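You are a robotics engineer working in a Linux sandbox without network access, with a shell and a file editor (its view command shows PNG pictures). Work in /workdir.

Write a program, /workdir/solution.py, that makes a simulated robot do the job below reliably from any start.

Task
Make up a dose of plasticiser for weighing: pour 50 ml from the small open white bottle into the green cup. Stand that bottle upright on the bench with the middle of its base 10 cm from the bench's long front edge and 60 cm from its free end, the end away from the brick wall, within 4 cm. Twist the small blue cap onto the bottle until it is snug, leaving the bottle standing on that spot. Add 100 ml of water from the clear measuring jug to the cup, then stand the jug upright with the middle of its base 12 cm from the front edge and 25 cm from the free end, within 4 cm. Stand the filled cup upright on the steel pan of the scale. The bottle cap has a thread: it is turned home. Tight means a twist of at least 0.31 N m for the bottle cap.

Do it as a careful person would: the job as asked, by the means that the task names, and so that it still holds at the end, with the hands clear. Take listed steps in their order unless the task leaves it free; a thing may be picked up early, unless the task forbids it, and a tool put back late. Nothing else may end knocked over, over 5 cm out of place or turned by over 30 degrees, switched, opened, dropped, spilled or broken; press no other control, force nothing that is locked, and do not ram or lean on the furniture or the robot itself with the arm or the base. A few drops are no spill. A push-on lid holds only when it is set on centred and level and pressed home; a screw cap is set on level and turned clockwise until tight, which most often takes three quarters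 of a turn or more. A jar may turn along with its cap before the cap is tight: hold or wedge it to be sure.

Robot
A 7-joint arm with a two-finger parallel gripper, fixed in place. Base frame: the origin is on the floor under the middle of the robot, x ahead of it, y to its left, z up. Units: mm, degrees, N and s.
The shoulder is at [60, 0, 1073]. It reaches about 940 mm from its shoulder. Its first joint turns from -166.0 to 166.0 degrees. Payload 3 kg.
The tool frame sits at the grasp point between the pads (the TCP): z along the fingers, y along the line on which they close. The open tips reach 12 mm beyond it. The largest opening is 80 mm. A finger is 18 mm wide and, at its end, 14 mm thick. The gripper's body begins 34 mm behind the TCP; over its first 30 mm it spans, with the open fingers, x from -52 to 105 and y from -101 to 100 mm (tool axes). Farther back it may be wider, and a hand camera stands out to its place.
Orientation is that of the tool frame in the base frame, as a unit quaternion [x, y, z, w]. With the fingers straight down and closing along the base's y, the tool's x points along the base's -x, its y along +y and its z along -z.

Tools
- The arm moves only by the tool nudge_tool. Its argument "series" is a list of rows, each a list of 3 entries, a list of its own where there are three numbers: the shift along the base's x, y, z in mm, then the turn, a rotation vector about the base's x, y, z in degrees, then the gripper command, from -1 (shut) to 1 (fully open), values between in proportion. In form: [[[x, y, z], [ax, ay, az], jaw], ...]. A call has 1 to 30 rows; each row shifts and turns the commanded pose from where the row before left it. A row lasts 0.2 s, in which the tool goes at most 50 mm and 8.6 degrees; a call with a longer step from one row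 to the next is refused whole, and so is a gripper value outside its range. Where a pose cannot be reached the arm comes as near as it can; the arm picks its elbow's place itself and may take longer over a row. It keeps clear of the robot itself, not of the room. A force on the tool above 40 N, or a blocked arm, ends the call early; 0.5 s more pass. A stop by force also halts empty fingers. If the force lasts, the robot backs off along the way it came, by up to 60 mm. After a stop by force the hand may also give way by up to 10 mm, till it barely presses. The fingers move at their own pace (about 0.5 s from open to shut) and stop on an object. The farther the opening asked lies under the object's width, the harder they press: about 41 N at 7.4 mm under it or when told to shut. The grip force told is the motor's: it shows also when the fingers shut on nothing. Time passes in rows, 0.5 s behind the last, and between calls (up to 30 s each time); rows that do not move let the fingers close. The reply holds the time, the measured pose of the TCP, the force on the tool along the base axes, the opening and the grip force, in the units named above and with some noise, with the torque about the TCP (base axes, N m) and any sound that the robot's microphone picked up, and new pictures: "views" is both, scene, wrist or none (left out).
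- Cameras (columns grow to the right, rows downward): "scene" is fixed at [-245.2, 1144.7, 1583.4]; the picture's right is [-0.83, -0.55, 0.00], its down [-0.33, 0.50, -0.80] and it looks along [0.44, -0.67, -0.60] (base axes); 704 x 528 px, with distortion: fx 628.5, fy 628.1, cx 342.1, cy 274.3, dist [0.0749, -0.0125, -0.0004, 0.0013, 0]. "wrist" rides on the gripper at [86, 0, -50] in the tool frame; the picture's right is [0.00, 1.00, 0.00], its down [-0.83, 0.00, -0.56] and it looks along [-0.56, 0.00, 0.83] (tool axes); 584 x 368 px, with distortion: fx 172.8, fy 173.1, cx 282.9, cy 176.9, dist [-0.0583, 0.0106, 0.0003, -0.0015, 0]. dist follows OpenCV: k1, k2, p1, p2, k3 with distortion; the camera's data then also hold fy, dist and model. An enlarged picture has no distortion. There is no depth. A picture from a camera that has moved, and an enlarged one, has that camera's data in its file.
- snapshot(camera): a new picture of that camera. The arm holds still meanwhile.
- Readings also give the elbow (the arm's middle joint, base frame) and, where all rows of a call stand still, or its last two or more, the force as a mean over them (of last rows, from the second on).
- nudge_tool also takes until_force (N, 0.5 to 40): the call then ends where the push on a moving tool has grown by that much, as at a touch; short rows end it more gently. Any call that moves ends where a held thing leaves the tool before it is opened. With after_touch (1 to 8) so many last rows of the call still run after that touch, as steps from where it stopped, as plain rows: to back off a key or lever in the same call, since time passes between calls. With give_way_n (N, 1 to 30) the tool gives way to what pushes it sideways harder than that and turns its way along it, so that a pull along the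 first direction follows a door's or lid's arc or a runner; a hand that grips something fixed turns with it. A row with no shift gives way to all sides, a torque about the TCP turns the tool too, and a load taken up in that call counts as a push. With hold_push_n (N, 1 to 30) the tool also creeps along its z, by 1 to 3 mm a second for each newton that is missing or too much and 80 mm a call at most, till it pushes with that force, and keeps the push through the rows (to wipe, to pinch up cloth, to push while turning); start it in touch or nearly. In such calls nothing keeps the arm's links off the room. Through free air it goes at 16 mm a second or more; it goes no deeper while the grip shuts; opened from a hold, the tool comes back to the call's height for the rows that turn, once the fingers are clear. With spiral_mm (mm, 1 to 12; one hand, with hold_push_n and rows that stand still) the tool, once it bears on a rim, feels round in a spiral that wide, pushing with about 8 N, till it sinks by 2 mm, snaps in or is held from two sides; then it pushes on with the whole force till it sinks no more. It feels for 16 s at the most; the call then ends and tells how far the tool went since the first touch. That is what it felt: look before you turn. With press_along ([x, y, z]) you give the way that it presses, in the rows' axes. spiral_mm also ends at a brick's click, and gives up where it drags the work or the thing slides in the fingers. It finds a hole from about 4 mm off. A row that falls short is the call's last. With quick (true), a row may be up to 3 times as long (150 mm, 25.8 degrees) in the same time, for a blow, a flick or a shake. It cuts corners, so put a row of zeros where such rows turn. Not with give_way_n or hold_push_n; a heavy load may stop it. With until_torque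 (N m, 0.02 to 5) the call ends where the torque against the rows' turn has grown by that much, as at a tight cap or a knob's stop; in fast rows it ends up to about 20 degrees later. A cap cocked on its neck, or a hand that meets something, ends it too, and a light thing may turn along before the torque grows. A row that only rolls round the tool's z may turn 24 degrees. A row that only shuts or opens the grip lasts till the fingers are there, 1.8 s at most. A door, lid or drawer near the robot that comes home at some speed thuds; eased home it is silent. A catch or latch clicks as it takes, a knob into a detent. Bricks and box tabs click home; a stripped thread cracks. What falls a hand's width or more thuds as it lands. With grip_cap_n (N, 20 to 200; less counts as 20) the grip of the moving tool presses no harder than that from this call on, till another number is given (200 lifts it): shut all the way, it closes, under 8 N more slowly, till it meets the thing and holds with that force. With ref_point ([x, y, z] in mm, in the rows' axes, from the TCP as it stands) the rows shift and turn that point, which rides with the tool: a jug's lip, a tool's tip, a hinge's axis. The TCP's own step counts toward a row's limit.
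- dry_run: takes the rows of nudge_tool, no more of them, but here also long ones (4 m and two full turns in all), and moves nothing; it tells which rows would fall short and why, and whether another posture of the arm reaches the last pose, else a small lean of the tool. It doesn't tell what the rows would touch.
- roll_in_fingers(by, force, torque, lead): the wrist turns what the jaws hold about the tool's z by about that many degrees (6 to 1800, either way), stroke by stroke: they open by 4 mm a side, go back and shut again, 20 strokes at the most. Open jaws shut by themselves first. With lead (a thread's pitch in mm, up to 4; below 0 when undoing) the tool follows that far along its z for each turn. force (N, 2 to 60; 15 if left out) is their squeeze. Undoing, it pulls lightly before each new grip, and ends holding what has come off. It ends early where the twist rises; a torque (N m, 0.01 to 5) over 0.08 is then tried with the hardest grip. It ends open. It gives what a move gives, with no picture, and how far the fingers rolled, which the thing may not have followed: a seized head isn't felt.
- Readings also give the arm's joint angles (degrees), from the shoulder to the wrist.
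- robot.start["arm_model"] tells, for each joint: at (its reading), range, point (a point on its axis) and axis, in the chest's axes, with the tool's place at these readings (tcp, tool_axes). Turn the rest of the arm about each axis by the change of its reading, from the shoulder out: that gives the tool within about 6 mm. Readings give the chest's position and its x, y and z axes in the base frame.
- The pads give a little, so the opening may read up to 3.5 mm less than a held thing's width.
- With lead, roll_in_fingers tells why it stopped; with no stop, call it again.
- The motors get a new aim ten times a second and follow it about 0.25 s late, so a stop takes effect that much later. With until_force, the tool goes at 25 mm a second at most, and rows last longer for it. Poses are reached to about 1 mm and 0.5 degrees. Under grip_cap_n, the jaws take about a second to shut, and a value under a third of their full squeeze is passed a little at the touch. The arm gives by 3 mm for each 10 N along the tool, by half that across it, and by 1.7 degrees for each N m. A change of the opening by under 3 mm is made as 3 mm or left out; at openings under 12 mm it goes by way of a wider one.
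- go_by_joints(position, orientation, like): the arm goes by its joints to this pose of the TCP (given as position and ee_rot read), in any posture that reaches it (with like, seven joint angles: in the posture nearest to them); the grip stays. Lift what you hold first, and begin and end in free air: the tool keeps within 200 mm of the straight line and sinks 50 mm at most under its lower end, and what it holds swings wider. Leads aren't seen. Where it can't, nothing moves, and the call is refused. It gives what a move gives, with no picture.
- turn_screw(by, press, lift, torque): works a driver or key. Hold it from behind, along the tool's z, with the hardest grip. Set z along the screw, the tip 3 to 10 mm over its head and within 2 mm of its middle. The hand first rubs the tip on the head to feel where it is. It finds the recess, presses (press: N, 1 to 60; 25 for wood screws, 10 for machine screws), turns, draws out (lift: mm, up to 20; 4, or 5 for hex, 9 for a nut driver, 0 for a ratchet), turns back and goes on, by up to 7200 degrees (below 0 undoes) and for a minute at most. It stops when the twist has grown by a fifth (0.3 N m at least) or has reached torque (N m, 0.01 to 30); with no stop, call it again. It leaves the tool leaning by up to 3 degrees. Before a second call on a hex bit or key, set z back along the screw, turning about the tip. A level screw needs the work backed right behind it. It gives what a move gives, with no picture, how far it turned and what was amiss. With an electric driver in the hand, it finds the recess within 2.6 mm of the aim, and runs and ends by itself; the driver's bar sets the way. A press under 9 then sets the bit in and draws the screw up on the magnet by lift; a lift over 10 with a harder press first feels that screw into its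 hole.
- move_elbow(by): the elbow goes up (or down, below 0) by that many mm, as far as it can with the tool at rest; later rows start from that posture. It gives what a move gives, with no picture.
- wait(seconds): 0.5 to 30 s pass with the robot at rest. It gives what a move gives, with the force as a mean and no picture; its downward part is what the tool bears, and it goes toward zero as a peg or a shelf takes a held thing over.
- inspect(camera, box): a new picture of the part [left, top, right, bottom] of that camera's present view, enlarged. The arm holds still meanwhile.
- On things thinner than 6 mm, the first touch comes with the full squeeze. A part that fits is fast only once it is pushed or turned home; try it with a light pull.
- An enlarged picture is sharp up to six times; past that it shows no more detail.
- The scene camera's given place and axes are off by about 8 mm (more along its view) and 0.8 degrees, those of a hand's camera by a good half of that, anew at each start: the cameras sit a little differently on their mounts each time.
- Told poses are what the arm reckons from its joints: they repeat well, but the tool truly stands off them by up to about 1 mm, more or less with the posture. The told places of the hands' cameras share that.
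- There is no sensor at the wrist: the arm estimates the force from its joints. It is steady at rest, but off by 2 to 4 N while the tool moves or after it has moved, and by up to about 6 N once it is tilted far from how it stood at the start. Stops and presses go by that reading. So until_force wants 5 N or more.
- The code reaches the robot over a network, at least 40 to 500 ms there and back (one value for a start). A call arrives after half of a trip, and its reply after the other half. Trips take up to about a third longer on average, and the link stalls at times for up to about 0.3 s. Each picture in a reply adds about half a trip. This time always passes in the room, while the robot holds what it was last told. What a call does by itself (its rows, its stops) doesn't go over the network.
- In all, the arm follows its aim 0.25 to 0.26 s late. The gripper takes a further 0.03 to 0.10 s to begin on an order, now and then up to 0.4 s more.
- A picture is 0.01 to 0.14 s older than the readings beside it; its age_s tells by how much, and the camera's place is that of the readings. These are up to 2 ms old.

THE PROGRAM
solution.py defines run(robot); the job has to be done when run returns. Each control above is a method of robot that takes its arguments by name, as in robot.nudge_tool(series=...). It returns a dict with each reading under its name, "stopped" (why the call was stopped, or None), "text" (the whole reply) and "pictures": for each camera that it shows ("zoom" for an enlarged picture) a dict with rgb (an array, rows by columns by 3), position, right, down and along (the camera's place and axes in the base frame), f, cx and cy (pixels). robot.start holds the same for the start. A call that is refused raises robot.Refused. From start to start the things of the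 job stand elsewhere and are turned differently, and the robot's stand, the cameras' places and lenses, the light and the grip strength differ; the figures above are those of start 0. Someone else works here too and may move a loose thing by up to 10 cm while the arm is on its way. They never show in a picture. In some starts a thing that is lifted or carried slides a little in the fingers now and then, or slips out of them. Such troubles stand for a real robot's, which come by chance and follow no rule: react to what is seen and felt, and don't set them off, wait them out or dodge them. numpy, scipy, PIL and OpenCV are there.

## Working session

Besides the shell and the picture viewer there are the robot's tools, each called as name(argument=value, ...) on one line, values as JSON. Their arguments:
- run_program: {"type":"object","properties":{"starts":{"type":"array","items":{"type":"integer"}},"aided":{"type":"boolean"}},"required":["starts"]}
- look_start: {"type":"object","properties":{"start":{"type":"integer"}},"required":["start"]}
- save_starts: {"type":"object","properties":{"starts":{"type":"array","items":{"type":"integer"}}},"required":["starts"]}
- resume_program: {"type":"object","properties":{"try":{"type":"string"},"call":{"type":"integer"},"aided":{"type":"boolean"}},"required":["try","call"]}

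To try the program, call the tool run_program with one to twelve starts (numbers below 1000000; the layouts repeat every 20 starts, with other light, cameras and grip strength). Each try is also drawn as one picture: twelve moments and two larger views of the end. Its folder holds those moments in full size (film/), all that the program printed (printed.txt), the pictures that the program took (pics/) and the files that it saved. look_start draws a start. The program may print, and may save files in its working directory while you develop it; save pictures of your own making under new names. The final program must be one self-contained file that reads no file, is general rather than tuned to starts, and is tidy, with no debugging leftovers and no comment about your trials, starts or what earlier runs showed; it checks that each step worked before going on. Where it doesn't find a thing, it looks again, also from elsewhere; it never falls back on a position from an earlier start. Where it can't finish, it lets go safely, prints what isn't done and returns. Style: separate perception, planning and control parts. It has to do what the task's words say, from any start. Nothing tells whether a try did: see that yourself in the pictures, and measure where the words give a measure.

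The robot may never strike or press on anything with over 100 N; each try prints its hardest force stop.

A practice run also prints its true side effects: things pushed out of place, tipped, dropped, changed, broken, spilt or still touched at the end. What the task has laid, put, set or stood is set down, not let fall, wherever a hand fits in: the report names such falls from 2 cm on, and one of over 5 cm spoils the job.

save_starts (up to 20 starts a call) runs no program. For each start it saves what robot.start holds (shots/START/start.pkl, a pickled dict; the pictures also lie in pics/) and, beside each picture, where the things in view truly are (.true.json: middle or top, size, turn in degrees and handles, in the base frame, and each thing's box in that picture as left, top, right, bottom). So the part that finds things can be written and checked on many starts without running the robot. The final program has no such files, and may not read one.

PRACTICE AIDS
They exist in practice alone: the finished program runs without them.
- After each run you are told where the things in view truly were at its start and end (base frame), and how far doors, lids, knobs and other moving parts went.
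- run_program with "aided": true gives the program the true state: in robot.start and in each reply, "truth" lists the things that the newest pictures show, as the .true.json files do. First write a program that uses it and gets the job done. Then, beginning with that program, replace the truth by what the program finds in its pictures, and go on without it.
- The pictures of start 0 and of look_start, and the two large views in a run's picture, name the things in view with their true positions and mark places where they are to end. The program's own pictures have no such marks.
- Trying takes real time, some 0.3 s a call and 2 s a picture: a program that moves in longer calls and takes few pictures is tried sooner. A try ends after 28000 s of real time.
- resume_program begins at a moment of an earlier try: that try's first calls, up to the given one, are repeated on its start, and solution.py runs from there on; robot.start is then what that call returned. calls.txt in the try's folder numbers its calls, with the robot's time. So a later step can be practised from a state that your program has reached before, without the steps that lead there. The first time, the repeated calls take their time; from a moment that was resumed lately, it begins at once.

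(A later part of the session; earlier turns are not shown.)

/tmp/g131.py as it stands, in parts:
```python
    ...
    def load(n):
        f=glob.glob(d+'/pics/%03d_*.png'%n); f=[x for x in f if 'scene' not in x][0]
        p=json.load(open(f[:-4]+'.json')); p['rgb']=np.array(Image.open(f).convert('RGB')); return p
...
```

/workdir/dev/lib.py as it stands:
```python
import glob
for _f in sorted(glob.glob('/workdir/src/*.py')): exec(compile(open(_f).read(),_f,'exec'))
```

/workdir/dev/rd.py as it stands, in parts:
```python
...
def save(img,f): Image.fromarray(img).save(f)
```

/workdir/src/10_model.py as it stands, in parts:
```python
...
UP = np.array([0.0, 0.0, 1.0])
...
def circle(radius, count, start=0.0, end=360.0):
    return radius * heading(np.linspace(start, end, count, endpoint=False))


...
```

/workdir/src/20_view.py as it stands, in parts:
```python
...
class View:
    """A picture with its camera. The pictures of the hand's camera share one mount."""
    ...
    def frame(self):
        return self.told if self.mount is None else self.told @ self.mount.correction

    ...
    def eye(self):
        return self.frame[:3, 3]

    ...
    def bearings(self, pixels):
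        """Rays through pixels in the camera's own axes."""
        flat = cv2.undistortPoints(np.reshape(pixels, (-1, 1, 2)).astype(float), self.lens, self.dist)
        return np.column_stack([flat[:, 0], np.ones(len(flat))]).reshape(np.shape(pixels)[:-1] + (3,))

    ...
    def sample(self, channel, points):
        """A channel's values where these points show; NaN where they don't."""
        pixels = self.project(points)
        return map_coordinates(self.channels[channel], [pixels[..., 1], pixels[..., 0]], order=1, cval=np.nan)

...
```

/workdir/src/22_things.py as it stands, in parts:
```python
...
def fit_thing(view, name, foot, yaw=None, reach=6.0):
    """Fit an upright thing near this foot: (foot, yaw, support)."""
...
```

run_program(starts=[117,118,119,120,121,122])

```text
start 117: the program ran to its end; ended at 1039 s after 678 calls; force stops 0; side effects: admix bottle/cap tipped; picture: runs/051_start117/film.png
truly, at the start (base frame, mm): plasticiser bottle middle [535.0, 461.0, 932.0], turned 48.0 degrees; mixing cup middle [280.0, 440.0, 893.0], turned 0.0 degrees; front of the bench top [700.0, 440.0, 850.0], turned 0.0 degrees; measuring jug middle [137.0, 403.0, 922.0], turned -77.0 degrees; bench scale pan top [140.0, 880.0, 955.0], turned 0.0 degrees
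truly, at the end (base frame, mm): plasticiser bottle middle [402.0, 411.0, 932.0], turned 88.0 degrees; mixing cup middle [280.0, 440.0, 893.0], turned 0.0 degrees; front of the bench top [700.0, 440.0, 850.0], turned 0.0 degrees; measuring jug middle [137.0, 403.0, 922.0], turned -77.0 degrees; bench scale pan top [140.0, 880.0, 955.0], turned 0.0 degrees; bottle cap middle [587.0, 420.0, 858.0], turned 141.0 degrees; half brick middle [520.0, 655.0, 878.0], turned 8.0 degrees; face brick middle [710.0, 665.0, 878.0], turned -4.0 degrees; mortar dropping middle [400.0, 620.0, 861.0], turned 100.0 degrees; jointing iron middle [643.0, 775.0, 864.0], turned 178.0 degrees; masonry sponge middle [270.0, 620.0, 873.0]
truly, parts that move: bench scale tare button slides from 0 (shut) to 2 (open) mm: -0 at the start, -0 to -0 on the way, -0 at the end; mortar pump slides from 0 (shut) to 35 (open) mm: -0 at the start, -0 to -0 on the way, -0 at the end; power isolator turns from -90 (shut) to 0 (open) degrees: 0 at the start, 0 to 0 on the way, 0 at the end; belt direction switch turns from -40 (shut) to 40 (open) degrees: 40 at the start, 40 to 40 on the way, 40 at the end; start button slides from 0 (shut) to 5 (open) mm: -0 at the start, -0 to -0 on the way, -0 at the end; stop button slides from 0 (shut) to 5 (open) mm: -0 at the start, -0 to -0 on the way, -0 at the end; count reset button slides from 0 (shut) to 5 (open) mm: -0 at the start, -0 to -0 on the way, -0 at the end; belt speed dial turns from -60 (shut) to 60 (open) degrees: 0 at the start, 0 to 0 on the way, 0 at the end
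Done: find the bench and the things.
Mishap: the bottle no longer sits as it was gripped.
Done: pour the plasticiser (48 ml).
Done: stand the bottle on its spot (2 mm off).
Mishap: the cap slipped out of the fingers.
Mishap: the cap does not go over the neck.
Mishap: the cap does not go over the neck.
Mishap: the cap does not go over the neck.
Mishap: the cap does not go over the neck.
Mishap: the cap slipped out of the fingers.
Mishap: the cap does not go over the neck.
Not done: cap the bottle; add the water; stand the jug on its spot; stand the cup on the scale; check that all is in place.

start 118: the program ran to its end; ended at 768 s after 356 calls; force stops 1, the hardest at 40 N; side effects: none; picture: runs/051_start118/film.png
truly, at the start (base frame, mm): plasticiser bottle middle [536.0, 403.0, 932.0], turned 175.0 degrees; mixing cup middle [280.0, 390.0, 893.0], turned 0.0 degrees; front of the bench top [700.0, 390.0, 850.0], turned 0.0 degrees; measuring jug middle [144.0, 353.0, 922.0], turned 87.0 degrees; bench scale pan top [140.0, 830.0, 955.0], turned 0.0 degrees; scrubbing brush middle [97.0, 570.0, 892.0], turned 2.0 degrees; bench scale tare button middle [200.0, 666.0, 914.0], slid to -0.0 (shut 0.0, open 2.0); masonry sponge middle [270.0, 570.0, 873.0]
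truly, at the end (base frame, mm): plasticiser bottle middle [402.0, 366.0, 932.0], turned -113.0 degrees; mixing cup middle [139.0, 826.0, 998.0], turned 149.0 degrees; front of the bench top [700.0, 390.0, 850.0], turned 0.0 degrees; measuring jug middle [55.0, 393.0, 922.0], turned 56.0 degrees; scrubbing brush middle [97.0, 570.0, 892.0], turned 2.0 degrees; bench scale tare button middle [200.0, 666.0, 914.0], slid to -0.0 (shut 0.0, open 2.0); masonry sponge middle [270.0, 570.0, 873.0]; bottle cap middle [402.0, 366.0, 1010.0], turned -87.0 degrees; wire brush middle [-115.0, 685.0, 870.0], turned 93.0 degrees
truly, parts that move: bench scale tare button slides from 0 (shut) to 2 (open) mm: -0 at the start, -0 to -0 on the way, -0 at the end; mortar pump slides from 0 (shut) to 35 (open) mm: -0 at the start, -0 to -0 on the way, -0 at the end; power isolator turns from -90 (shut) to 0 (open) degrees: 0 at the start, 0 to 0 on the way, 0 at the end; belt direction switch turns from -40 (shut) to 40 (open) degrees: 40 at the start, 40 to 40 on the way, 40 at the end; start button slides from 0 (shut) to 5 (open) mm: -0 at the start, -0 to -0 on the way, -0 at the end; stop button slides from 0 (shut) to 5 (open) mm: -0 at the start, -0 to -0 on the way, -0 at the end; belt speed dial turns from -60 (shut) to 60 (open) degrees: 0 at the start, 0 to 0 on the way, 0 at the end
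Done: find the bench and the things.
Done: pour the plasticiser (53 ml).
Done: stand the bottle on its spot (3 mm off).
Done: cap the bottle (0.38 N m, 7 mm off).
Done: add the water (105 ml).
Done: stand the jug on its spot (4 mm off).
Done: stand the cup on the scale (2 mm from the pan's middle).
Done: check that all is in place (bottle 7 mm off, jug 5 mm off).

start 119: the program ran to its end; ended at 672 s after 339 calls; force stops 3, the hardest at 40 N; side effects: none; picture: runs/051_start119/film.png
truly, at the start (base frame, mm): plasticiser bottle middle [600.0, 324.0, 932.0], turned 0.0 degrees; mixing cup middle [327.0, 339.0, 893.0], turned -45.0 degrees; front of the bench top [750.0, 340.0, 850.0], turned 0.0 degrees; measuring jug middle [155.0, 305.0, 922.0], turned 83.0 degrees; bench scale pan top [190.0, 764.0, 955.0], turned 0.0 degrees; masonry sponge middle [320.0, 504.0, 873.0]; bench scale tare button middle [250.0, 600.0, 914.0], slid to -0.0 (shut 0.0, open 2.0); scrubbing brush middle [147.0, 504.0, 892.0], turned 2.0 degrees; mortar dropping middle [450.0, 504.0, 861.0], turned 100.0 degrees; half brick middle [570.0, 539.0, 878.0], turned 8.0 degrees
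truly, at the end (base frame, mm): plasticiser bottle middle [461.0, 310.0, 932.0], turned 171.0 degrees; mixing cup middle [188.0, 760.0, 998.0], turned 43.0 degrees; front of the bench top [750.0, 340.0, 850.0], turned 0.0 degrees; measuring jug middle [90.0, 342.0, 922.0], turned 130.0 degrees; scrubbing brush middle [147.0, 504.0, 892.0], turned 2.0 degrees; bench scale tare button middle [250.0, 600.0, 914.0], slid to -0.0 (shut 0.0, open 2.0); masonry sponge middle [320.0, 504.0, 873.0]; bottle cap middle [461.0, 310.0, 1010.0], turned -1.0 degrees; wire brush middle [-65.0, 619.0, 870.0], turned 93.0 degrees; bench scale middle [190.0, 744.0, 1060.0], turned 0.0 degrees
truly, parts that move: bench scale tare button slides from 0 (shut) to 2 (open) mm: -0 at the start, -0 to -0 on the way, -0 at the end; power isolator turns from -90 (shut) to 0 (open) degrees: 0 at the start, 0 to 0 on the way, 0 at the end; mortar pump slides from 0 (shut) to 35 (open) mm: -0 at the start, -0 to -0 on the way, -0 at the end; start button slides from 0 (shut) to 5 (open) mm: -0 at the start, -0 to -0 on the way, -0 at the end; belt direction switch turns from -40 (shut) to 40 (open) degrees: 40 at the start, 40 to 40 on the way, 40 at the end; stop button slides from 0 (shut) to 5 (open) mm: -0 at the start, -0 to -0 on the way, -0 at the end; spray bottle trigger turns from 0 (shut) to 20 (open) degrees: -0 at the start, -0 to -0 on the way, -0 at the end
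Done: find the bench and the things.
Done: pour the plasticiser (54 ml).
Done: stand the bottle on its spot (2 mm off).
Done: cap the bottle (0.32 N m, 12 mm off).
Done: add the water (99 ml).
Done: stand the jug on its spot (2 mm off).
Done: stand the cup on the scale (1 mm from the pan's middle).
Done: check that all is in place (bottle 12 mm off, jug 2 mm off).

start 120: the program ran to its end; ended at 628 s after 333 calls; force stops 1, the hardest at 40 N; side effects: none; picture: runs/051_start120/film.png
truly, at the start (base frame, mm): plasticiser bottle middle [561.0, 460.0, 932.0], turned -5.0 degrees; mixing cup middle [280.0, 440.0, 893.0], turned 0.0 degrees; front of the bench top [700.0, 440.0, 850.0], turned 0.0 degrees; measuring jug middle [128.0, 434.0, 922.0], turned -76.0 degrees; bench scale pan top [140.0, 880.0, 955.0], turned 0.0 degrees
truly, at the end (base frame, mm): plasticiser bottle middle [399.0, 411.0, 932.0], turned 94.0 degrees; mixing cup middle [140.0, 834.0, 998.0], turned 28.0 degrees; front of the bench top [700.0, 440.0, 850.0], turned 0.0 degrees; measuring jug middle [60.0, 417.0, 922.0], turned -50.0 degrees; bench scale pan top [140.0, 880.0, 955.0], turned 0.0 degrees; scrubbing brush middle [97.0, 620.0, 892.0], turned 2.0 degrees; bench scale tare button middle [200.0, 716.0, 914.0], slid to -0.0 (shut 0.0, open 2.0); bottle cap middle [399.0, 411.0, 1010.0], turned -80.0 degrees; masonry sponge middle [270.0, 620.0, 873.0]; wire brush middle [-115.0, 735.0, 870.0], turned 93.0 degrees
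truly, parts that move: bench scale tare button slides from 0 (shut) to 2 (open) mm: -0 at the start, -0 to -0 on the way, -0 at the end; power isolator turns from -90 (shut) to 0 (open) degrees: 0 at the start, 0 to 0 on the way, 0 at the end; mortar pump slides from 0 (shut) to 35 (open) mm: -0 at the start, -0 to -0 on the way, -0 at the end; belt direction switch turns from -40 (shut) to 40 (open) degrees: 40 at the start, 40 to 40 on the way, 40 at the end; start button slides from 0 (shut) to 5 (open) mm: -0 at the start, -0 to -0 on the way, -0 at the end; belt speed dial turns from -60 (shut) to 60 (open) degrees: 0 at the start, 0 to 0 on the way, 0 at the end; stop button slides from 0 (shut) to 5 (open) mm: -0 at the start, -0 to -0 on the way, -0 at the end; count reset button slides from 0 (shut) to 5 (open) mm: -0 at the start, -0 to -0 on the way, -0 at the end
Done: find the bench and the things.
Done: pour the plasticiser (49 ml).
Done: stand the bottle on its spot (2 mm off).
Done: cap the bottle (0.37 N m, 2 mm off).
Done: add the water (100 ml).
Done: stand the jug on its spot (4 mm off).
Done: stand the cup on the scale (42 mm from the pan's middle).
Done: check that all is in place (bottle 1 mm off, jug 4 mm off).

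start 121: the program ran to its end; ended at 688 s after 317 calls; force stops 0; side effects: none; picture: runs/051_start121/film.png
truly, at the start (base frame, mm): plasticiser bottle middle [594.0, 405.0, 932.0], turned 170.0 degrees; mixing cup middle [307.0, 422.0, 893.0], turned -81.0 degrees; front of the bench top [750.0, 390.0, 850.0], turned 0.0 degrees; measuring jug middle [89.0, 440.0, 922.0], turned -15.0 degrees; bench scale pan top [190.0, 842.0, 955.0], turned 0.0 degrees; scrubbing brush middle [147.0, 582.0, 892.0], turned 2.0 degrees; bench scale tare button middle [250.0, 678.0, 914.0], slid to -0.0 (shut 0.0, open 2.0); wire brush middle [-65.0, 697.0, 870.0], turned 93.0 degrees; masonry sponge middle [320.0, 582.0, 873.0]
truly, at the end (base frame, mm): plasticiser bottle middle [447.0, 364.0, 932.0], turned -87.0 degrees; mixing cup middle [187.0, 838.0, 998.0], turned -50.0 degrees; front of the bench top [750.0, 390.0, 850.0], turned 0.0 degrees; measuring jug middle [117.0, 376.0, 922.0], turned -16.0 degrees; scrubbing brush middle [147.0, 582.0, 892.0], turned 2.0 degrees; bench scale tare button middle [250.0, 678.0, 914.0], slid to -0.0 (shut 0.0, open 2.0); bottle cap middle [447.0, 364.0, 1010.0], turned -85.0 degrees; masonry sponge middle [320.0, 582.0, 873.0]; wire brush middle [-65.0, 697.0, 870.0], turned 93.0 degrees
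truly, parts that move: bench scale tare button slides from 0 (shut) to 2 (open) mm: -0 at the start, -0 to -0 on the way, -0 at the end; spray bottle trigger turns from 0 (shut) to 20 (open) degrees: -0 at the start, -0 to -0 on the way, -0 at the end; mortar pump slides from 0 (shut) to 35 (open) mm: -0 at the start, -0 to -0 on the way, -0 at the end; power isolator turns from -90 (shut) to 0 (open) degrees: 0 at the start, 0 to 0 on the way, 0 at the end; belt direction switch turns from -40 (shut) to 40 (open) degrees: 40 at the start, 40 to 40 on the way, 40 at the end; stop button slides from 0 (shut) to 5 (open) mm: -0 at the start, -0 to -0 on the way, -0 at the end; start button slides from 0 (shut) to 5 (open) mm: -0 at the start, -0 to -0 on the way, -0 at the end; belt speed dial turns from -60 (shut) to 60 (open) degrees: 0 at the start, 0 to 0 on the way, 0 at the end
Done: find the bench and the things.
Done: pour the plasticiser (52 ml).
Done: stand the bottle on its spot (0 mm off).
Done: cap the bottle (0.32 N m, 7 mm off).
Done: add the water (103 ml).
Done: stand the jug on its spot (4 mm off).
Done: stand the cup on the scale (2 mm from the pan's middle).
Done: check that all is in place (bottle 6 mm off, jug 4 mm off).

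start 122: the program ran to its end; ended at 652 s after 358 calls; force stops 0; side effects: none; picture: runs/051_start122/film.png
truly, at the start (base frame, mm): plasticiser bottle middle [563.0, 386.0, 932.0], turned 70.0 degrees; mixing cup middle [275.0, 475.0, 893.0], turned 173.0 degrees; front of the bench top [700.0, 390.0, 850.0], turned 0.0 degrees; measuring jug middle [83.0, 441.0, 922.0], turned -43.0 degrees; bench scale pan top [140.0, 854.0, 955.0], turned 0.0 degrees; scrubbing brush middle [97.0, 594.0, 892.0], turned 2.0 degrees; bench scale tare button middle [200.0, 690.0, 914.0], slid to -0.0 (shut 0.0, open 2.0); masonry sponge middle [270.0, 594.0, 873.0]
truly, at the end (base frame, mm): plasticiser bottle middle [409.0, 360.0, 932.0], turned 26.0 degrees; mixing cup middle [138.0, 830.0, 998.0], turned 171.0 degrees; front of the bench top [700.0, 390.0, 850.0], turned 0.0 degrees; measuring jug middle [65.0, 380.0, 922.0], turned 1.0 degrees; scrubbing brush middle [97.0, 594.0, 892.0], turned 2.0 degrees; bench scale tare button middle [200.0, 690.0, 914.0], slid to -0.0 (shut 0.0, open 2.0); masonry sponge middle [270.0, 594.0, 873.0]; bottle cap middle [409.0, 360.0, 1010.0], turned 148.0 degrees; wire brush middle [-115.0, 709.0, 870.0], turned 93.0 degrees
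truly, parts that move: bench scale tare button slides from 0 (shut) to 2 (open) mm: -0 at the start, -0 to -0 on the way, -0 at the end; spray bottle trigger turns from 0 (shut) to 20 (open) degrees: -0 at the start, -0 to -0 on the way, -0 at the end; power isolator turns from -90 (shut) to 0 (open) degrees: 0 at the start, 0 to 0 on the way, 0 at the end; start button slides from 0 (shut) to 5 (open) mm: -0 at the start, -0 to -0 on the way, -0 at the end; belt direction switch turns from -40 (shut) to 40 (open) degrees: 40 at the start, 40 to 40 on the way, 40 at the end; stop button slides from 0 (shut) to 5 (open) mm: -0 at the start, -0 to -0 on the way, -0 at the end; belt speed dial turns from -60 (shut) to 60 (open) degrees: 0 at the start, 0 to 0 on the way, 0 at the end; agitator switch turns from -40 (shut) to 40 (open) degrees: -40 at the start, -40 to -40 on the way, -40 at the end
Done: find the bench and the things.
Done: pour the plasticiser (49 ml).
Done: stand the bottle on its spot (2 mm off).
Done: cap the bottle (0.34 N m, 8 mm off).
Done: add the water (98 ml).
Done: stand the jug on its spot (3 mm off).
Done: stand the cup on the scale (21 mm from the pan's middle).
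Done: check that all is in place (bottle 9 mm off, jug 3 mm off).
```

```bash
cd /workdir && python3 - <<'E'
from PIL import Image, ImageDraw
import glob,json
fs=sorted(glob.glob('runs/051_start117/pics/*zoom.png'))
import numpy as np
sel=[]
for f in fs:
    a=np.array(Image.open(f).convert('RGB')).astype(int)
    if ((a[...,2]-a[...,0]>40)).mean()>.03: sel.append(f)
print(len(fs),len(sel))
sel=sel[:42]
W=260;H=170; cols=7; rows=(len(sel)+cols-1)//cols
M=Image.new('RGB',(cols*W,rows*H))
for i,f in enumerate(sel):
    im=Image.open(f).convert('RGB'); im.thumbnail((W,H)); ImageDraw.Draw(im).text((3,3),f.split('/')[-1][:3],fill=(255,255,0))
    M.paste(im,((i%cols)*W,(i//cols)*H))
M.save('/tmp/m.png')
E
```

```text
91 42
```

View /tmp/m.png

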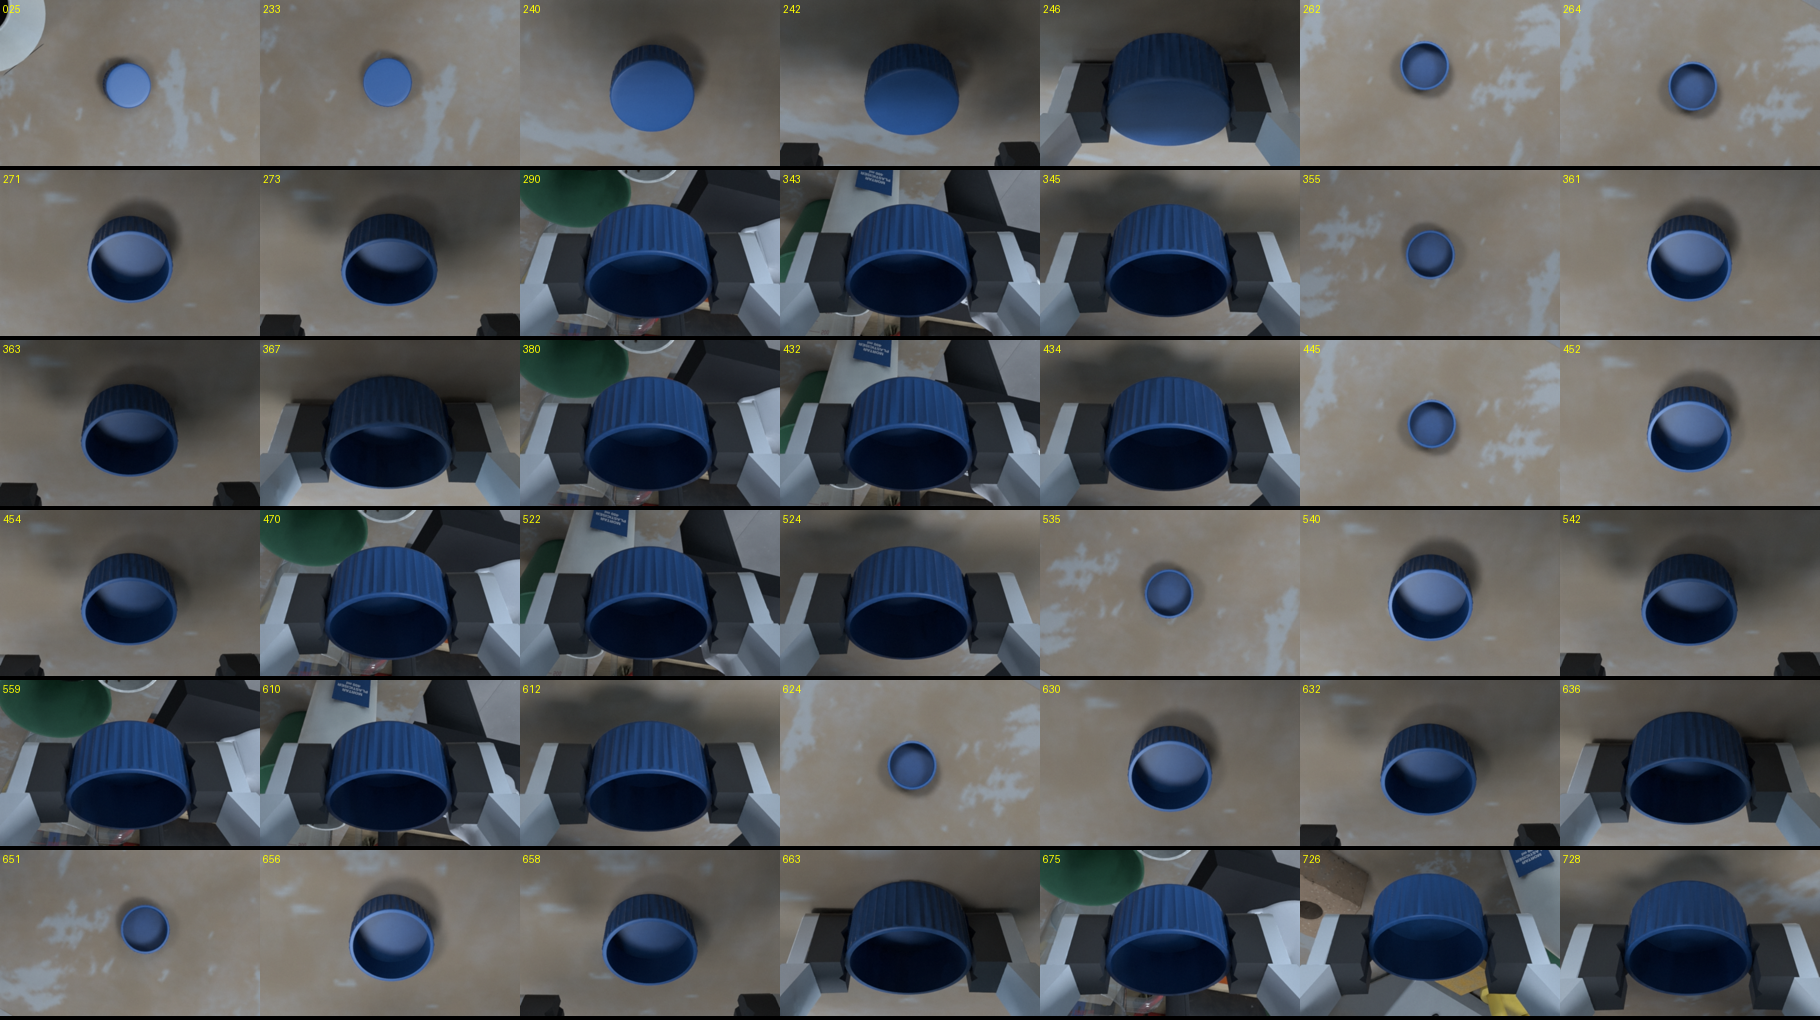

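```bash
cd /workdir && sed -n 1,240p src/30_plan.py
```

```text
# ======================================================================================
# Planning
# ======================================================================================

# The arm's links as (reach, rise, twist), and how the joint readings count.
LINKS = ((0, 333, 0), (0, 0, -90), (0, 316, 90), (82.5, 0, 90), (-82.5, 384, -90), (0, 0, 90), (88, 0, 90))
JOINT_SIGN = np.array([1, 1, 1, -1, 1, -1, 1.0])
JOINT_ZERO = np.radians([0, 0, 0, 0, 0, 180, 45])
JOINT_RANGE = np.radians([[-164, 164], [-99, 99], [-164, 164], [6, 174], [-164, 164], [-33, 179], [-209, 119]])
ARM_FOOT = np.array([60.0, 0.0, 740.0])
STAND_POLE = np.array([-160.0, 170.0])      # an upright of the robot's stand, to be kept clear of
WRIST_TO_TCP = pose([0, 0, 207], [0, 0, 135])
WRIST_CAMERA = pose([86, 0, -50], [0, -34.3, 0]) @ pose(turn=[0, 0, 90])

# Balls (x, y, z, radius) that cover the arm, by the frame that carries them; frame 7 is the tool.
ARM_BALLS = {
    2: [[0, 0, -90, 65], [82, 45, 0, 62]],
    3: [[0, 0, 45, 62], [-82, 90, 0, 62]],
    4: [[0, 0, -220, 60], [0, 65, -140, 45], [0, 90, -70, 42], [0, 80, 0, 54], [0, 20, 0, 54]],
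    5: [[0, 0, 0, 56], [88, 35, 0, 50], [88, -15, 0, 50]],
    6: [[0, 0, 75, 48], [45, 45, 82, 32]],
}
HAND_BALLS = np.array([[x, y, z, 22.0] for x in (-11, 11) for y in (-81, -40, 0, 40, 81) for z in (-55, -90)]
                      + [[86, 0, -55, 24], [52, 0, -78, 16], [-35, 0, -75, 20]], float)
FINGER_BALLS = np.array([[0, 7, 3, 10], [0, 10, -12, 11], [0, 15, -26, 13]], float)

GOOD_JOINT_MARGIN = 20.0
GOOD_CLEARANCE = 25.0
LEAST_SAFETY = 0.12


def chain(joints):
    """Frames of the seven links and the tool for a batch of postures: (n, 8, 4, 4)."""
    angles = np.atleast_2d(joints) * JOINT_SIGN + JOINT_ZERO
    frames = np.empty((len(angles), 8, 4, 4))
    frame = pose(ARM_FOOT)
    for index, (reach, rise, twist) in enumerate(LINKS):
        ct, st = np.cos(np.radians(twist)), np.sin(np.radians(twist))
        c, s = np.cos(angles[:, index]), np.sin(angles[:, index])
        link = np.zeros((len(angles), 4, 4))
        link[:, 0, 0], link[:, 0, 1], link[:, 0, 3] = c, -s, reach
        link[:, 1, 0], link[:, 1, 1], link[:, 1, 2], link[:, 1, 3] = s * ct, c * ct, -st, -st * rise
        link[:, 2, 0], link[:, 2, 1], link[:, 2, 2], link[:, 2, 3] = s * st, c * st, ct, ct * rise
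        link[:, 3, 3] = 1.0
        frame = frames[:, index] = frame @ link
    frames[:, 7] = frame @ WRIST_TO_TCP
    return frames


def step_toward(joints, targets, damping=1e-4):
    """One least-motion step of each posture toward its tool pose, and the miss before it."""
    frames = chain(joints)
    tool = frames[:, 7]
    axes = frames[:, :7, :3, 2] * JOINT_SIGN[:, None]
    levers = (tool[:, None, :3, 3] - frames[:, :7, :3, 3]) / 1000.0
    columns = np.concatenate([np.cross(axes, levers), axes], 2)
    miss = np.concatenate([(targets[..., :3, 3] - tool[:, :3, 3]) / 1000.0,
                           np.radians(turn_between(tool, targets))], 1)
    gram = np.swapaxes(columns, 1, 2) @ columns + damping * np.eye(6)
    step = (columns @ np.linalg.solve(gram, miss[..., None]))[..., 0]
    step *= np.minimum(1.0, 0.5 / (np.abs(step).max(1, keepdims=True) + 1e-9))
    return joints + step, np.linalg.norm(miss, axis=1)


def joint_margin(joints):
    return np.degrees(np.minimum(joints - JOINT_RANGE[:, 0], JOINT_RANGE[:, 1] - joints).min(-1))


def postures(targets):
    """Different elbow-up postures that reach these tool poses, none round the back: (index of the pose, joints)."""
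    seeds = np.radians([[swing, 10, -swing, 110, roll, 70, 0] for swing in (-45, 0, 45) for roll in (-100, 0, 100)])
    index = np.repeat(np.arange(len(targets)), len(seeds))
    joints = np.tile(seeds, (len(targets), 1))
    offset = targets[index, :3, 3] - 207.0 * targets[index, :3, 2] - ARM_FOOT
    joints[:, 0] += np.arctan2(offset[:, 1], offset[:, 0])
    across = np.swapaxes(chain(joints)[:, 7, :3, :3], 1, 2) @ targets[index, :3, :3]
    joints[:, 6] += np.arctan2(across[:, 1, 0] - across[:, 0, 1], across[:, 0, 0] + across[:, 1, 1])
    for _ in range(25):
        joints, miss = step_toward(joints, targets[index], 1e-3)
    middle = JOINT_RANGE[1:].mean(1)
    joints[:, 1:] = middle + np.radians(wrap(np.degrees(joints[:, 1:] - middle)))
    kept = []
    for i in np.flatnonzero((miss < 2e-3) & (joint_margin(joints) > 3.0) & (np.abs(joints[:, 2]) < 1.5)):
        if all(index[i] != index[k] or np.abs(joints[i] - joints[k]).max() > 0.4 for k in kept[-len(seeds):]):
            kept.append(i)
    return index[kept], joints[kept]


def body_balls(name):
    """Balls that cover a thing, in its own frame."""
    outline = OUTLINE[name]
    balls = []
    for height in np.linspace(12.0, max(HEIGHT[name] - 12.0, 12.0), max(1, int(HEIGHT[name] / 35))):
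        radius = np.interp(height, outline[:, 1], outline[:, 0])
        balls += [[x, y, height, 14.0] for x, y, _ in circle(radius - 12.0, 8)]
    if name == "jug":
        balls += [[-96.0, 0, height, 12.0] for height in (37, 70, 100, 128)] + [[JUG_SPOUT - 10, 0, 137, 11.0]]
    return np.array(balls)


class Planner:
    """Rates tool paths by how the arm would follow them, and finds safe ways through free air."""

    def __init__(self, scene):
        self.scene = scene

    def without(self, name):
        """A planner for when this thing has left its place."""
        scene = copy.copy(self.scene)
        scene.foot = {other: foot for other, foot in scene.foot.items() if other != name}
        return Planner(scene)

    def distance(self, points, ignore=()):
        """Distance of points from the furniture, the clutter and the job's things."""
        scene = self.scene
        result = np.hypot(*(points[..., :2] - STAND_POLE).T).T - 50.0
        if scene.bench is None:
            return np.minimum(result, points[..., 2] - BENCH_Z - 200.0)
        local = scene.bench.local(points)
        far = 1e4
        if scene.pan is None:
            boxes = [(-far, far, 250.0, far, 110.0), (-far, far, 450.0, far, 300.0), (-far, far, 640.0, far, 425.0)]
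        else:
            u, v, _ = scene.bench.local(scene.pan)
            boxes = [(-far, far, v - 300, far, 60.0),            # the row of bricks and tools
                     (u - 130, u + 45, v - 297, far, 86.0),      # the brush in that row
                     (u - 165, u + 165, v - 205, far, 106.0),    # the scale
                     (u + 175, far, v - 90, far, 300.0),         # the pump and the control box
                     (-far, u - 180, v + 60, far, 275.0),        # the spray bottle
                     (-far, far, v + 115, far, 425.0)]           # the scale's display
        boxes.append((-far, -300.0, -far, far, far))             # the rack beyond the free end
        if "bench" not in ignore:
            boxes.append((0.0, far, 0.0, far, 0.0 if scene.surveyed else HEIGHT["bottle"]))
        for u0, u1, v0, v1, top in boxes:
            du = np.maximum(np.maximum(u0 - local[..., 0], local[..., 0] - u1), 0.0)
            dv = np.maximum(np.maximum(v0 - local[..., 1], local[..., 1] - v1), 0.0)
            dz = np.maximum(local[..., 2] - top, 0.0)
            result = np.minimum(result, np.sqrt(du * du + dv * dv + dz * dz))
        for name, foot in scene.foot.items():
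            if name in ignore:
                continue
            posts = [(foot, OUTLINE[name], HEIGHT[name] + (6.0 if name == "bottle" else 0.0))]
            if name == "jug":
                spout = heading(scene.yaw[name])
                posts += [(foot - 92.0 * spout, np.array([[13.0, 0.0]]), JUG_HANDLE_Z[1]),
                          (foot + 50.0 * spout, np.array([[0.0, 110.0], [21.0, 145.0]]), HEIGHT[name])]
            for centre, outline, top in posts:
                offset = points - centre
                side = np.hypot(offset[..., 0], offset[..., 1]) - np.interp(offset[..., 2], outline[:, 1], outline[:, 0])
                result = np.minimum(result, np.hypot(np.maximum(side, 0.0), np.maximum(offset[..., 2] - top, 0.0)))
        return result

    def clearance(self, joints, opening, load=None, touching=()):
        """Least room round the arm, hand and load; fingers and load may touch what is named."""
        frames = chain(joints)

        def from_own_body(centres):
            offset = centres - ARM_FOOT
            return np.hypot(np.hypot(offset[..., 0], offset[..., 1]), np.maximum(offset[..., 2] - 350.0, 0.0)) - 115.0

        taken = tuple(name for name in touching if name != "bench" and load is None)
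        fingers = FINGER_BALLS + [0.0, opening / 2, 0.0, 0.0]
        groups = [(frame, balls, ()) for frame, balls in ARM_BALLS.items()]
        groups += [(7, HAND_BALLS, taken), (7, np.vstack([fingers, fingers * [1, -1, 1, 1]]), touching)]
        if load is not None:
            groups.append((7, load, touching))
        room = np.full(len(frames), np.inf)
        for frame, balls, ignore in groups:
            balls = np.asarray(balls, float)
            centres = placed(balls[:, :3], frames[:, frame])
            distance = self.distance(centres, ignore)
            if frame >= 5:
                distance = np.minimum(distance, from_own_body(centres))
            room = np.minimum(room, (distance - balls[:, 3]).min(1))
        return room

    def follow(self, joints, paths, opening, load=None, touching=()):
        """Let each posture follow its path (n, steps, 4, 4). Gives safety (1 is ample), end joints, travel."""
        joints = np.array(np.atleast_2d(joints))
        safety, travel = np.ones(len(joints)), np.zeros(len(joints))
        for step in range(paths.shape[1]):
            live = np.flatnonzero(safety > -1.0)
            if not len(live):
                break
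            now = joints[live]
            for _ in range(3):
                now, miss = step_toward(now, paths[live, step])
            stride = np.degrees(np.abs(now - joints[live]).max(1))
            safety[live] = np.min([safety[live], joint_margin(now) / GOOD_JOINT_MARGIN,
                                   (np.degrees(now[:, 3]) - 30.0) / GOOD_JOINT_MARGIN,
                                   self.clearance(now, opening, load, touching) / GOOD_CLEARANCE,
                                   (40.0 - stride) / 20.0, np.where(miss < 4e-3, 1.0, -2.0)], axis=0)
            joints[live] = now
            travel[live] += stride
        return safety, joints, travel

    def sweep(self, start, ends, opening, load=None):
        """Safety of straight moves in joint space from one posture to each of several."""
        ends = np.atleast_2d(ends)
        shares = np.linspace(0.0, 1.0, 25)[1:, None, None]
        way = (start + shares * (ends - start)).reshape(-1, 7)
        room = self.clearance(way, opening, load).reshape(len(shares), -1).min(0)
        return np.minimum(1.0, room / min(GOOD_CLEARANCE, max(self.clearance(start, opening, load)[0], 5.0)))

    def way(self, start, end, opening):
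        """Postures to pass through from one posture to another, or None."""
        if self.sweep(start, end, opening)[0] > 0.95:
            return [end]
        vias = np.array([(1 - share) * start + share * end for share in (0.25, 0.5, 0.75)
                         for _ in range(6)])
        vias[:, 1] -= np.radians(np.tile([10, 20, 30, 10, 20, 0], 3))
        vias[:, 3] -= np.radians(np.tile([10, 20, 30, 30, 45, 20], 3))
        safety = np.minimum(self.sweep(start, vias, opening), self.sweep(end, vias, opening))
        safety[joint_margin(vias) < 3.0] = -1.0
        best = int(np.argmax(safety))
        return [vias[best], end] if safety[best] > 0.6 else None

    def best_way(self, start, ends, merits, opening):
        """Which of these postures to take, by their merit and the way there: (index, way) or None."""
        costs = np.degrees(np.abs(ends - start) * [1, 1, 1, 1, 1, 1, 0.3]).max(1) / 600.0
        for index in np.argsort(costs - merits)[:8]:
            way = self.way(start, ends[index], opening) if merits[index] > LEAST_SAFETY else None
            if way is not None:
                return index, way
        return None

    def way_to_view(self, start, camera, target, opening, unlike=()):
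        """A way to a posture with the hand's camera at one point and aimed at another, or None."""
        yaws = np.arange(0.0, 360.0, 20.0)
        index, ends = postures(np.array([view_pose(camera, target, yaw) for yaw in yaws]))
        if not len(index):
            return None
        merits = np.min([np.ones(len(ends)), joint_margin(ends) / GOOD_JOINT_MARGIN,
                         self.clearance(ends, opening) / GOOD_CLEARANCE], axis=0)
        for yaw in unlike:
            merits *= 1.0 - 0.3 * np.cos(np.radians(yaws[index] - yaw) / 2) ** 4
        choice = self.best_way(start, ends, merits, opening)
        return choice and choice[1]
```

```bash
cd /workdir && sed -n 80,175p src/35_manoeuvre.py; sed -n '/^def cap_route/,$p' src/35_manoeuvre.py; grep -n "inspect\|snapshot" runs/051_start117/calls.txt | awk -F: '$1>195 && $1<240' | tr '\n' ';'; grep -n "def has_dark_mouth" -A10 src/22_things.py
```

```text
    tool = aimed_pose(height * UP, -UP, heading(0.0)) @ pose(turn=[0.0, slant, 0.0])
    return Grip("cap", tool, [-90.0 * tool[:3, 2], -35.0 * tool[:3, 2]], 58.0, (33.0, 40.0))


def upright_key(foot, yaw, lift=0.0):
    return np.r_[foot + lift * UP, yaw, 0.0]


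def merit_of(safety, travel):
    return safety - travel / 3000.0


def entries(planner, grip, keys, lift):
    """Ways to take a thing up from these stances: (index of the stance, hover posture, safety, lifted posture)."""
    keys = np.array(keys)
    paths = grip.entry(keys)
    index, hover = postures(paths[:, 0])
    if not len(index):
        return index, hover, np.zeros(0), hover
    safety, joints, _ = planner.follow(hover, paths[index], grip.opening, touching=(grip.name, "bench"))
    lifts = np.stack([keys[index], keys[index] + [0.0, 0.0, lift, 0.0, 0.0]], 1)
    lift_safety, joints, _ = planner.follow(joints, key_path(lifts, grip.held), grip.opening, touching=(grip.name, "bench"))
    return index, hover, np.minimum(safety, lift_safety), joints


def safest(safety, joints, keep):
    """Indices of the few safest postures."""
    order = np.argsort(-safety - joint_margin(joints) / 1000.0)[:keep]
    return order[safety[order] >= safety[order[0]] - 0.25]


def transfers(key, goal, yaw, height):
    """Key stances from where a thing is held to just over its goal: straight, coming down early, and bowed."""
    top = max(key[2], BENCH_Z + height)
    start, end, over = np.r_[key[:2], top, key[3:]], np.r_[goal[:2], top, yaw, 0.0], upright_key(goal, yaw, 30.0)
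    middle = (start + end) / 2.0
    bow = np.r_[130.0 * heading(bearing(middle[:3] - ARM_FOOT)), 0.0, 0.0]
    return [[key, start, np.r_[middle[:4], 0.0], end, over],
            [key, start, middle, np.r_[(middle[:3] + end[:3]) / 2.0, end[3:]], over],
            [key, start, middle + bow, end, over]]


def placings(planner, grip, joints, keys, goal):
    """For each posture and stance the best way to put the held thing down: (merits, key stances)."""
    turns = np.arange(-150.0, 151.0, YAW_STEP * 2)
    paths = np.array([path for key in keys for turn in turns for path in transfers(key, goal, key[3] + turn, grip.height)])
    index = np.repeat(np.arange(len(keys)), len(paths) // len(keys))
    safety, joints, travel = grip.rate(planner, joints[index], paths)
    yaws = paths[:, -1, 3]
    stands = np.array([upright_key(goal, yaw) for yaw in yaws])
    leave = planner.without(grip.name).follow(joints, grip.entry(stands)[:, ::-1], grip.opening, touching=("bench",))[0]
    if grip.name == "jug":
        handles = goal - JUG_HANDLE[1] * heading(yaws) + 40.0 * UP
        leave = np.minimum(leave, planner.distance(handles, ("jug", "bench")) / 60.0)
    merit = merit_of(np.minimum(safety, leave), travel).reshape(len(keys), -1)
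    return merit.max(1), paths[np.arange(len(keys)) * merit.shape[1] + merit.argmax(1)]


def moving_plan(planner, grip, yaws, goal):
    """The best way to take a thing up with this grip and one of these yaws, and to put it down at a goal."""
    foot = planner.scene.foot[grip.name]
    index, hover, safety, joints = entries(planner, grip, [upright_key(foot, yaw) for yaw in yaws], grip.height)
    if not len(index):
        return Plan(-np.inf, grip, 0.0, None, goal)
    good = safest(safety, joints, 24)
    keys = np.array([upright_key(foot, yaws[i], grip.height) for i in index[good]])
    merit = np.minimum(safety[good], placings(planner, grip, joints[good], keys, goal)[0])
    best = good[np.argmax(merit)]
    return Plan(merit.max(), grip, yaws[index[best]], hover[best], goal)


def liked(plan, liking):
    return plan._replace(merit=liking * plan.merit)


# ---- pouring

def pour_key(name, cup, yaw, tilt):
    """The stance that holds the lip as low over the cup as the vessel's side allows."""
    height = HEIGHT[name]
    heights = np.linspace(0.0, height, 60)
    radii = np.interp(heights, OUTLINE[name][:, 1], OUTLINE[name][:, 0])
    radii = np.maximum(radii, LIP[name] - 0.6 * (height - heights))
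    c, s = np.cos(np.radians(tilt)), np.sin(np.radians(tilt))
    ahead, above = radii * c + heights * s, heights * c - radii * s
    back = 12.0 + ahead[-1]
    outside = np.maximum(back - ahead - OUTLINE["cup"][-1, 0], 0.0)
    room = 26.0
    needed = HEIGHT["cup"] + np.sqrt(np.maximum(room ** 2 - outside ** 2, 0.0)) - above
    lift = max(needed[outside < room].max(), 38.0 - above.min())
    return np.r_[cup - back * heading(yaw) + lift * UP, yaw, tilt]


class Pouring:
    """The stances of a vessel that pours into the cup, and the search for good headings for them."""

def cap_route(foot, bottle, yaw):
    """Key stances from where the cap lies to over the bottle."""
    return [upright_key(foot, yaw, 25.0), upright_key(foot + 0.3 * (bottle - foot), yaw, CARRY_HEIGHT["cap"]),
            upright_key(bottle, yaw, CARRY_HEIGHT["cap"])]


def cap_plans(planner):
    """Ways to take up the cap for the bottle, with room for a second pinch a quarter turn on.

    Where it lies too far off or too hemmed in for that, they are ways to bring it to a better place.
    """
    foot, grip = planner.scene.foot["cap"], cap_grip()
    grip.centring = True
    index, hover, safety, joints = entries(planner, grip, [upright_key(foot, yaw) for yaw in ALL_ROUND], 25.0)
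    plans = []
    if len(index):
        keys = [[upright_key(foot, yaw + turn, lift) for turn, lift in ((0.0, 25.0), (90.0, 25.0), (90.0, 0.0))]
                + cap_route(foot, planner.scene.foot["bottle"], yaw + 90.0) for yaw in ALL_ROUND[index]]
        way_safety, joints, _ = planner.follow(joints, key_path(keys, grip.held), grip.opening, touching=("cap", "bench"))
        merit = np.minimum(safety, way_safety) - np.abs(np.degrees(joints[:, 6]) - np.mean(STROKE)) / 1000.0
        plans = [Plan(merit[i], grip, ALL_ROUND[index[i]], hover[i], None) for i in np.argsort(-merit)[:4]]
    return plans if plans and plans[0].merit > 0.45 else plans + fetching_plans(planner)


def fetching_plans(planner):
    """Ways to bring the cap to a handy place, low over the bench if there is room."""
    goal, plans = handy_place(planner), []
    if np.linalg.norm(goal - planner.scene.foot["cap"]) < 20.0:
        return []
    for height, slant in itertools.product((45.0, CARRY_HEIGHT["cap"]), (0.0, 20.0, 40.0)):
        grip = cap_grip(slant)
        grip.height = height
        plans.append(moving_plan(planner, grip, ALL_ROUND, goal))
        if plans[-1].merit > 0.6:
            break
    return plans


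def plans_over_cap(planner, foot):
    """Ways to grip the cap where it sits on the bottle, at the start of a stroke."""
    grip, keys = cap_grip(), [upright_key(foot, yaw) for yaw in ALL_ROUND]
    index, hover, safety, joints = entries(planner.without("bottle"), grip, keys, 1.0)
    merit = safety - np.abs(np.degrees(joints[:, 6]) - STROKE[0]) / 500.0
    return [Plan(merit[i], grip, ALL_ROUND[index[i]], hover[i], None) for i in np.argsort(-merit)[:4]]


def room_at(planner, name, places):
    """How much room a thing would have at each of these places."""
    balls = body_balls(name)[:8 * max(1, int(HEIGHT[name] / 35))]
    return (planner.distance(places[:, None] + balls[:, :3], (name, "bench")) - balls[:, 3]).min(1)


def free_spot(planner, name, spot, reach=21.0):
    """The place on the bench near a spot that leaves a thing room: (place, room)."""
    places = spot + np.vstack([np.zeros((1, 3))] + [circle(reach * share, 16) for share in (0.33, 0.67, 1.0)])
    room = np.minimum(room_at(planner, name, places), planner.scene.bench.local(places)[:, 1] - OUTLINE[name][0, 0] + 15.0)
    best = np.argmax(np.minimum(room, 35.0) - 10.0 * np.linalg.norm(places - spot, axis=1) / reach)
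    return places[best], room[best]


def clear_place(planner):
    """A place for the cup between the two spots that is out of the way of both."""
    scene = planner.scene
    places = grid(scene.bench.frame, np.arange(330.0, 560.0, 10.0), np.arange(80.0, 200.0, 10.0)).reshape(-1, 3)
    room = room_at(planner, "cup", places)
    for name, spot in SPOTS.items():
        apart = np.linalg.norm(places - scene.bench.point(*spot), axis=1)
        room = np.minimum(room, apart - OUTLINE[name][:, 0].max() - OUTLINE["cup"][-1, 0])
    return places[np.argmax(room)]


def handy_place(planner):
    """A place for the cap, near to where it lies, that is in easy reach and leaves the hand room to turn."""
    scene = planner.scene
    places = grid(scene.bench.frame, np.arange(80.0, 950.0, 10.0), np.arange(80.0, 160.0, 10.0)).reshape(-1, 3)
    room = planner.distance(places + 60.0 * UP, ("cap", "bench"))
    reach = np.linalg.norm((places - ARM_FOOT)[:, :2], axis=1)
    return places[np.argmax(np.minimum(room, 160.0) - np.maximum(np.abs(reach - 540.0) - 160.0, 0.0)
                            - 0.05 * np.linalg.norm(places - scene.foot["cap"], axis=1))]
199:199 353.5 s inspect;200:200 353.6 s snapshot;205:205 359.2 s inspect;207:207 360.9 s inspect;211:211 365.4 s inspect;223:223 386.8 s inspect;226:226 391.1 s inspect;227:227 391.2 s snapshot;228:228 391.4 s inspect;229:229 391.5 s snapshot;234:234 397.9 s inspect;236:236 399.7 s inspect;205:def has_dark_mouth(view, foot):
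206-    """Whether the top of a bottle at this foot shows an opening."""
207-    top = foot + HEIGHT["bottle"] * UP
208-    away = (top - view.eye) * [1.0, 1.0, 0.0] / (view.eye[2] - top[2])
209-    if np.linalg.norm(away) > 0.8:
210-        return True
211-    inside = view.sample("light", top - 9.0 * away + circle(3.0, 8))
212-    rim = view.sample("light", top + circle(MOUTH_RADIUS, 24))
213-    return bool(np.nanmedian(np.r_[rim, -9.0]) - np.nanmedian(np.r_[inside, 9.0]) > 0.5)
```

```bash
cd /workdir && cat > /tmp/hol.py <<'E'
import sys,json,glob,pickle; sys.path.insert(0,'/workdir/dev')
import lib; from lib import *
from PIL import Image
from multiprocessing import Pool
def one(d):
    out=[]
    for f in sorted(glob.glob(d+'/pics/*_zoom.json')):
        p=json.load(open(f))
        if p['along'][2]>-.85 or not 1130<p['position'][2]<1330 or p['f']<700: continue
        p['rgb']=np.array(Image.open(f[:-5]+'.png').convert('RGB')); a=p['rgb'].astype(int)
        m=((a[...,2]-a[...,0]>30)&(a[...,2]>1.35*a[...,0]))
        if not .02<m.mean()<.2: continue
        v=View(p); r,c=np.nonzero(m); ray=v.bearings(np.array([[np.median(c),np.median(r)]]))[0]@v.frame[:3,:3].T
        top=v.eye+ray*(860-v.eye[2])/ray[2]; foot,_,rat=fit_thing(v,'cap',np.r_[top[:2],850.],None,8.)
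        if rat<.6: continue
        top=foot+16*UP; S=lambda r: v.sample('light',top+circle(r,36))
        disc=np.concatenate([S(r) for r in (3,7,11,13,15)])
        out.append((f[14:-10],round(rat,2),round(float(np.percentile(S(17.2)-S(14.),75)),2),round(float(np.median(S(17.2)-S(14.))),2),round(float(np.percentile(disc,95)-np.percentile(disc,5)),2)))
    return out
ds=sorted(glob.glob('/workdir/runs/04[0-9]*')+glob.glob('/workdir/runs/05*'))
with Pool(2) as P: R=sum(P.map(one,ds),[])
up=[r for r in R if 'start117' in r[0] and int(r[0][-3:])>250]; rest=[r for r in R if r not in up]
for r in up: print(r)
print(len(rest),np.percentile([r[2:] for r in rest],[0,50,90,100],axis=0)); print(sorted(rest,key=lambda r:-r[4])[:5]); print(sorted(rest,key=lambda r:-r[3])[:5])
E
OMP_NUM_THREADS=1 timeout 200 python3 /tmp/hol.py
```

```text
('051_start117/pics/262', 0.85, 0.86, 0.41, 0.99)
('051_start117/pics/264', 0.86, 0.89, 0.42, 0.98)
('051_start117/pics/355', 0.84, 0.9, 0.32, 0.76)
('051_start117/pics/445', 0.85, 0.71, 0.37, 0.84)
('051_start117/pics/535', 0.84, 0.89, 0.31, 0.81)
('051_start117/pics/624', 0.85, 0.9, 0.39, 0.83)
('051_start117/pics/651', 0.83, 0.87, 0.27, 0.73)
156 [[nan nan nan]
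 [nan nan nan]
 [nan nan nan]
 [nan nan nan]]
[('040_start103/pics/042', 0.8, -0.0, -0.11, 0.23), ('040_start103/pics/026', 0.82, 0.04, -0.08, 0.22), ('040_start103/pics/025', 0.83, 0.02, -0.1, 0.21), ('041_start94/pics/025', 0.84, 0.01, -0.14, 0.18), ('040_start87/pics/030', 0.79, 0.02, -0.16, 0.16)]
[('040_start88/pics/195', 0.88, 0.04, -0.0, 0.11), ('041_start104/pics/136', 0.89, 0.04, -0.01, 0.1), ('041_start92/pics/136', 0.9, 0.03, -0.01, 0.08), ('041_start96/pics/141', 0.9, 0.04, -0.02, 0.09), ('040_start90/pics/150', 0.89, 0.04, -0.03, 0.09)]
```

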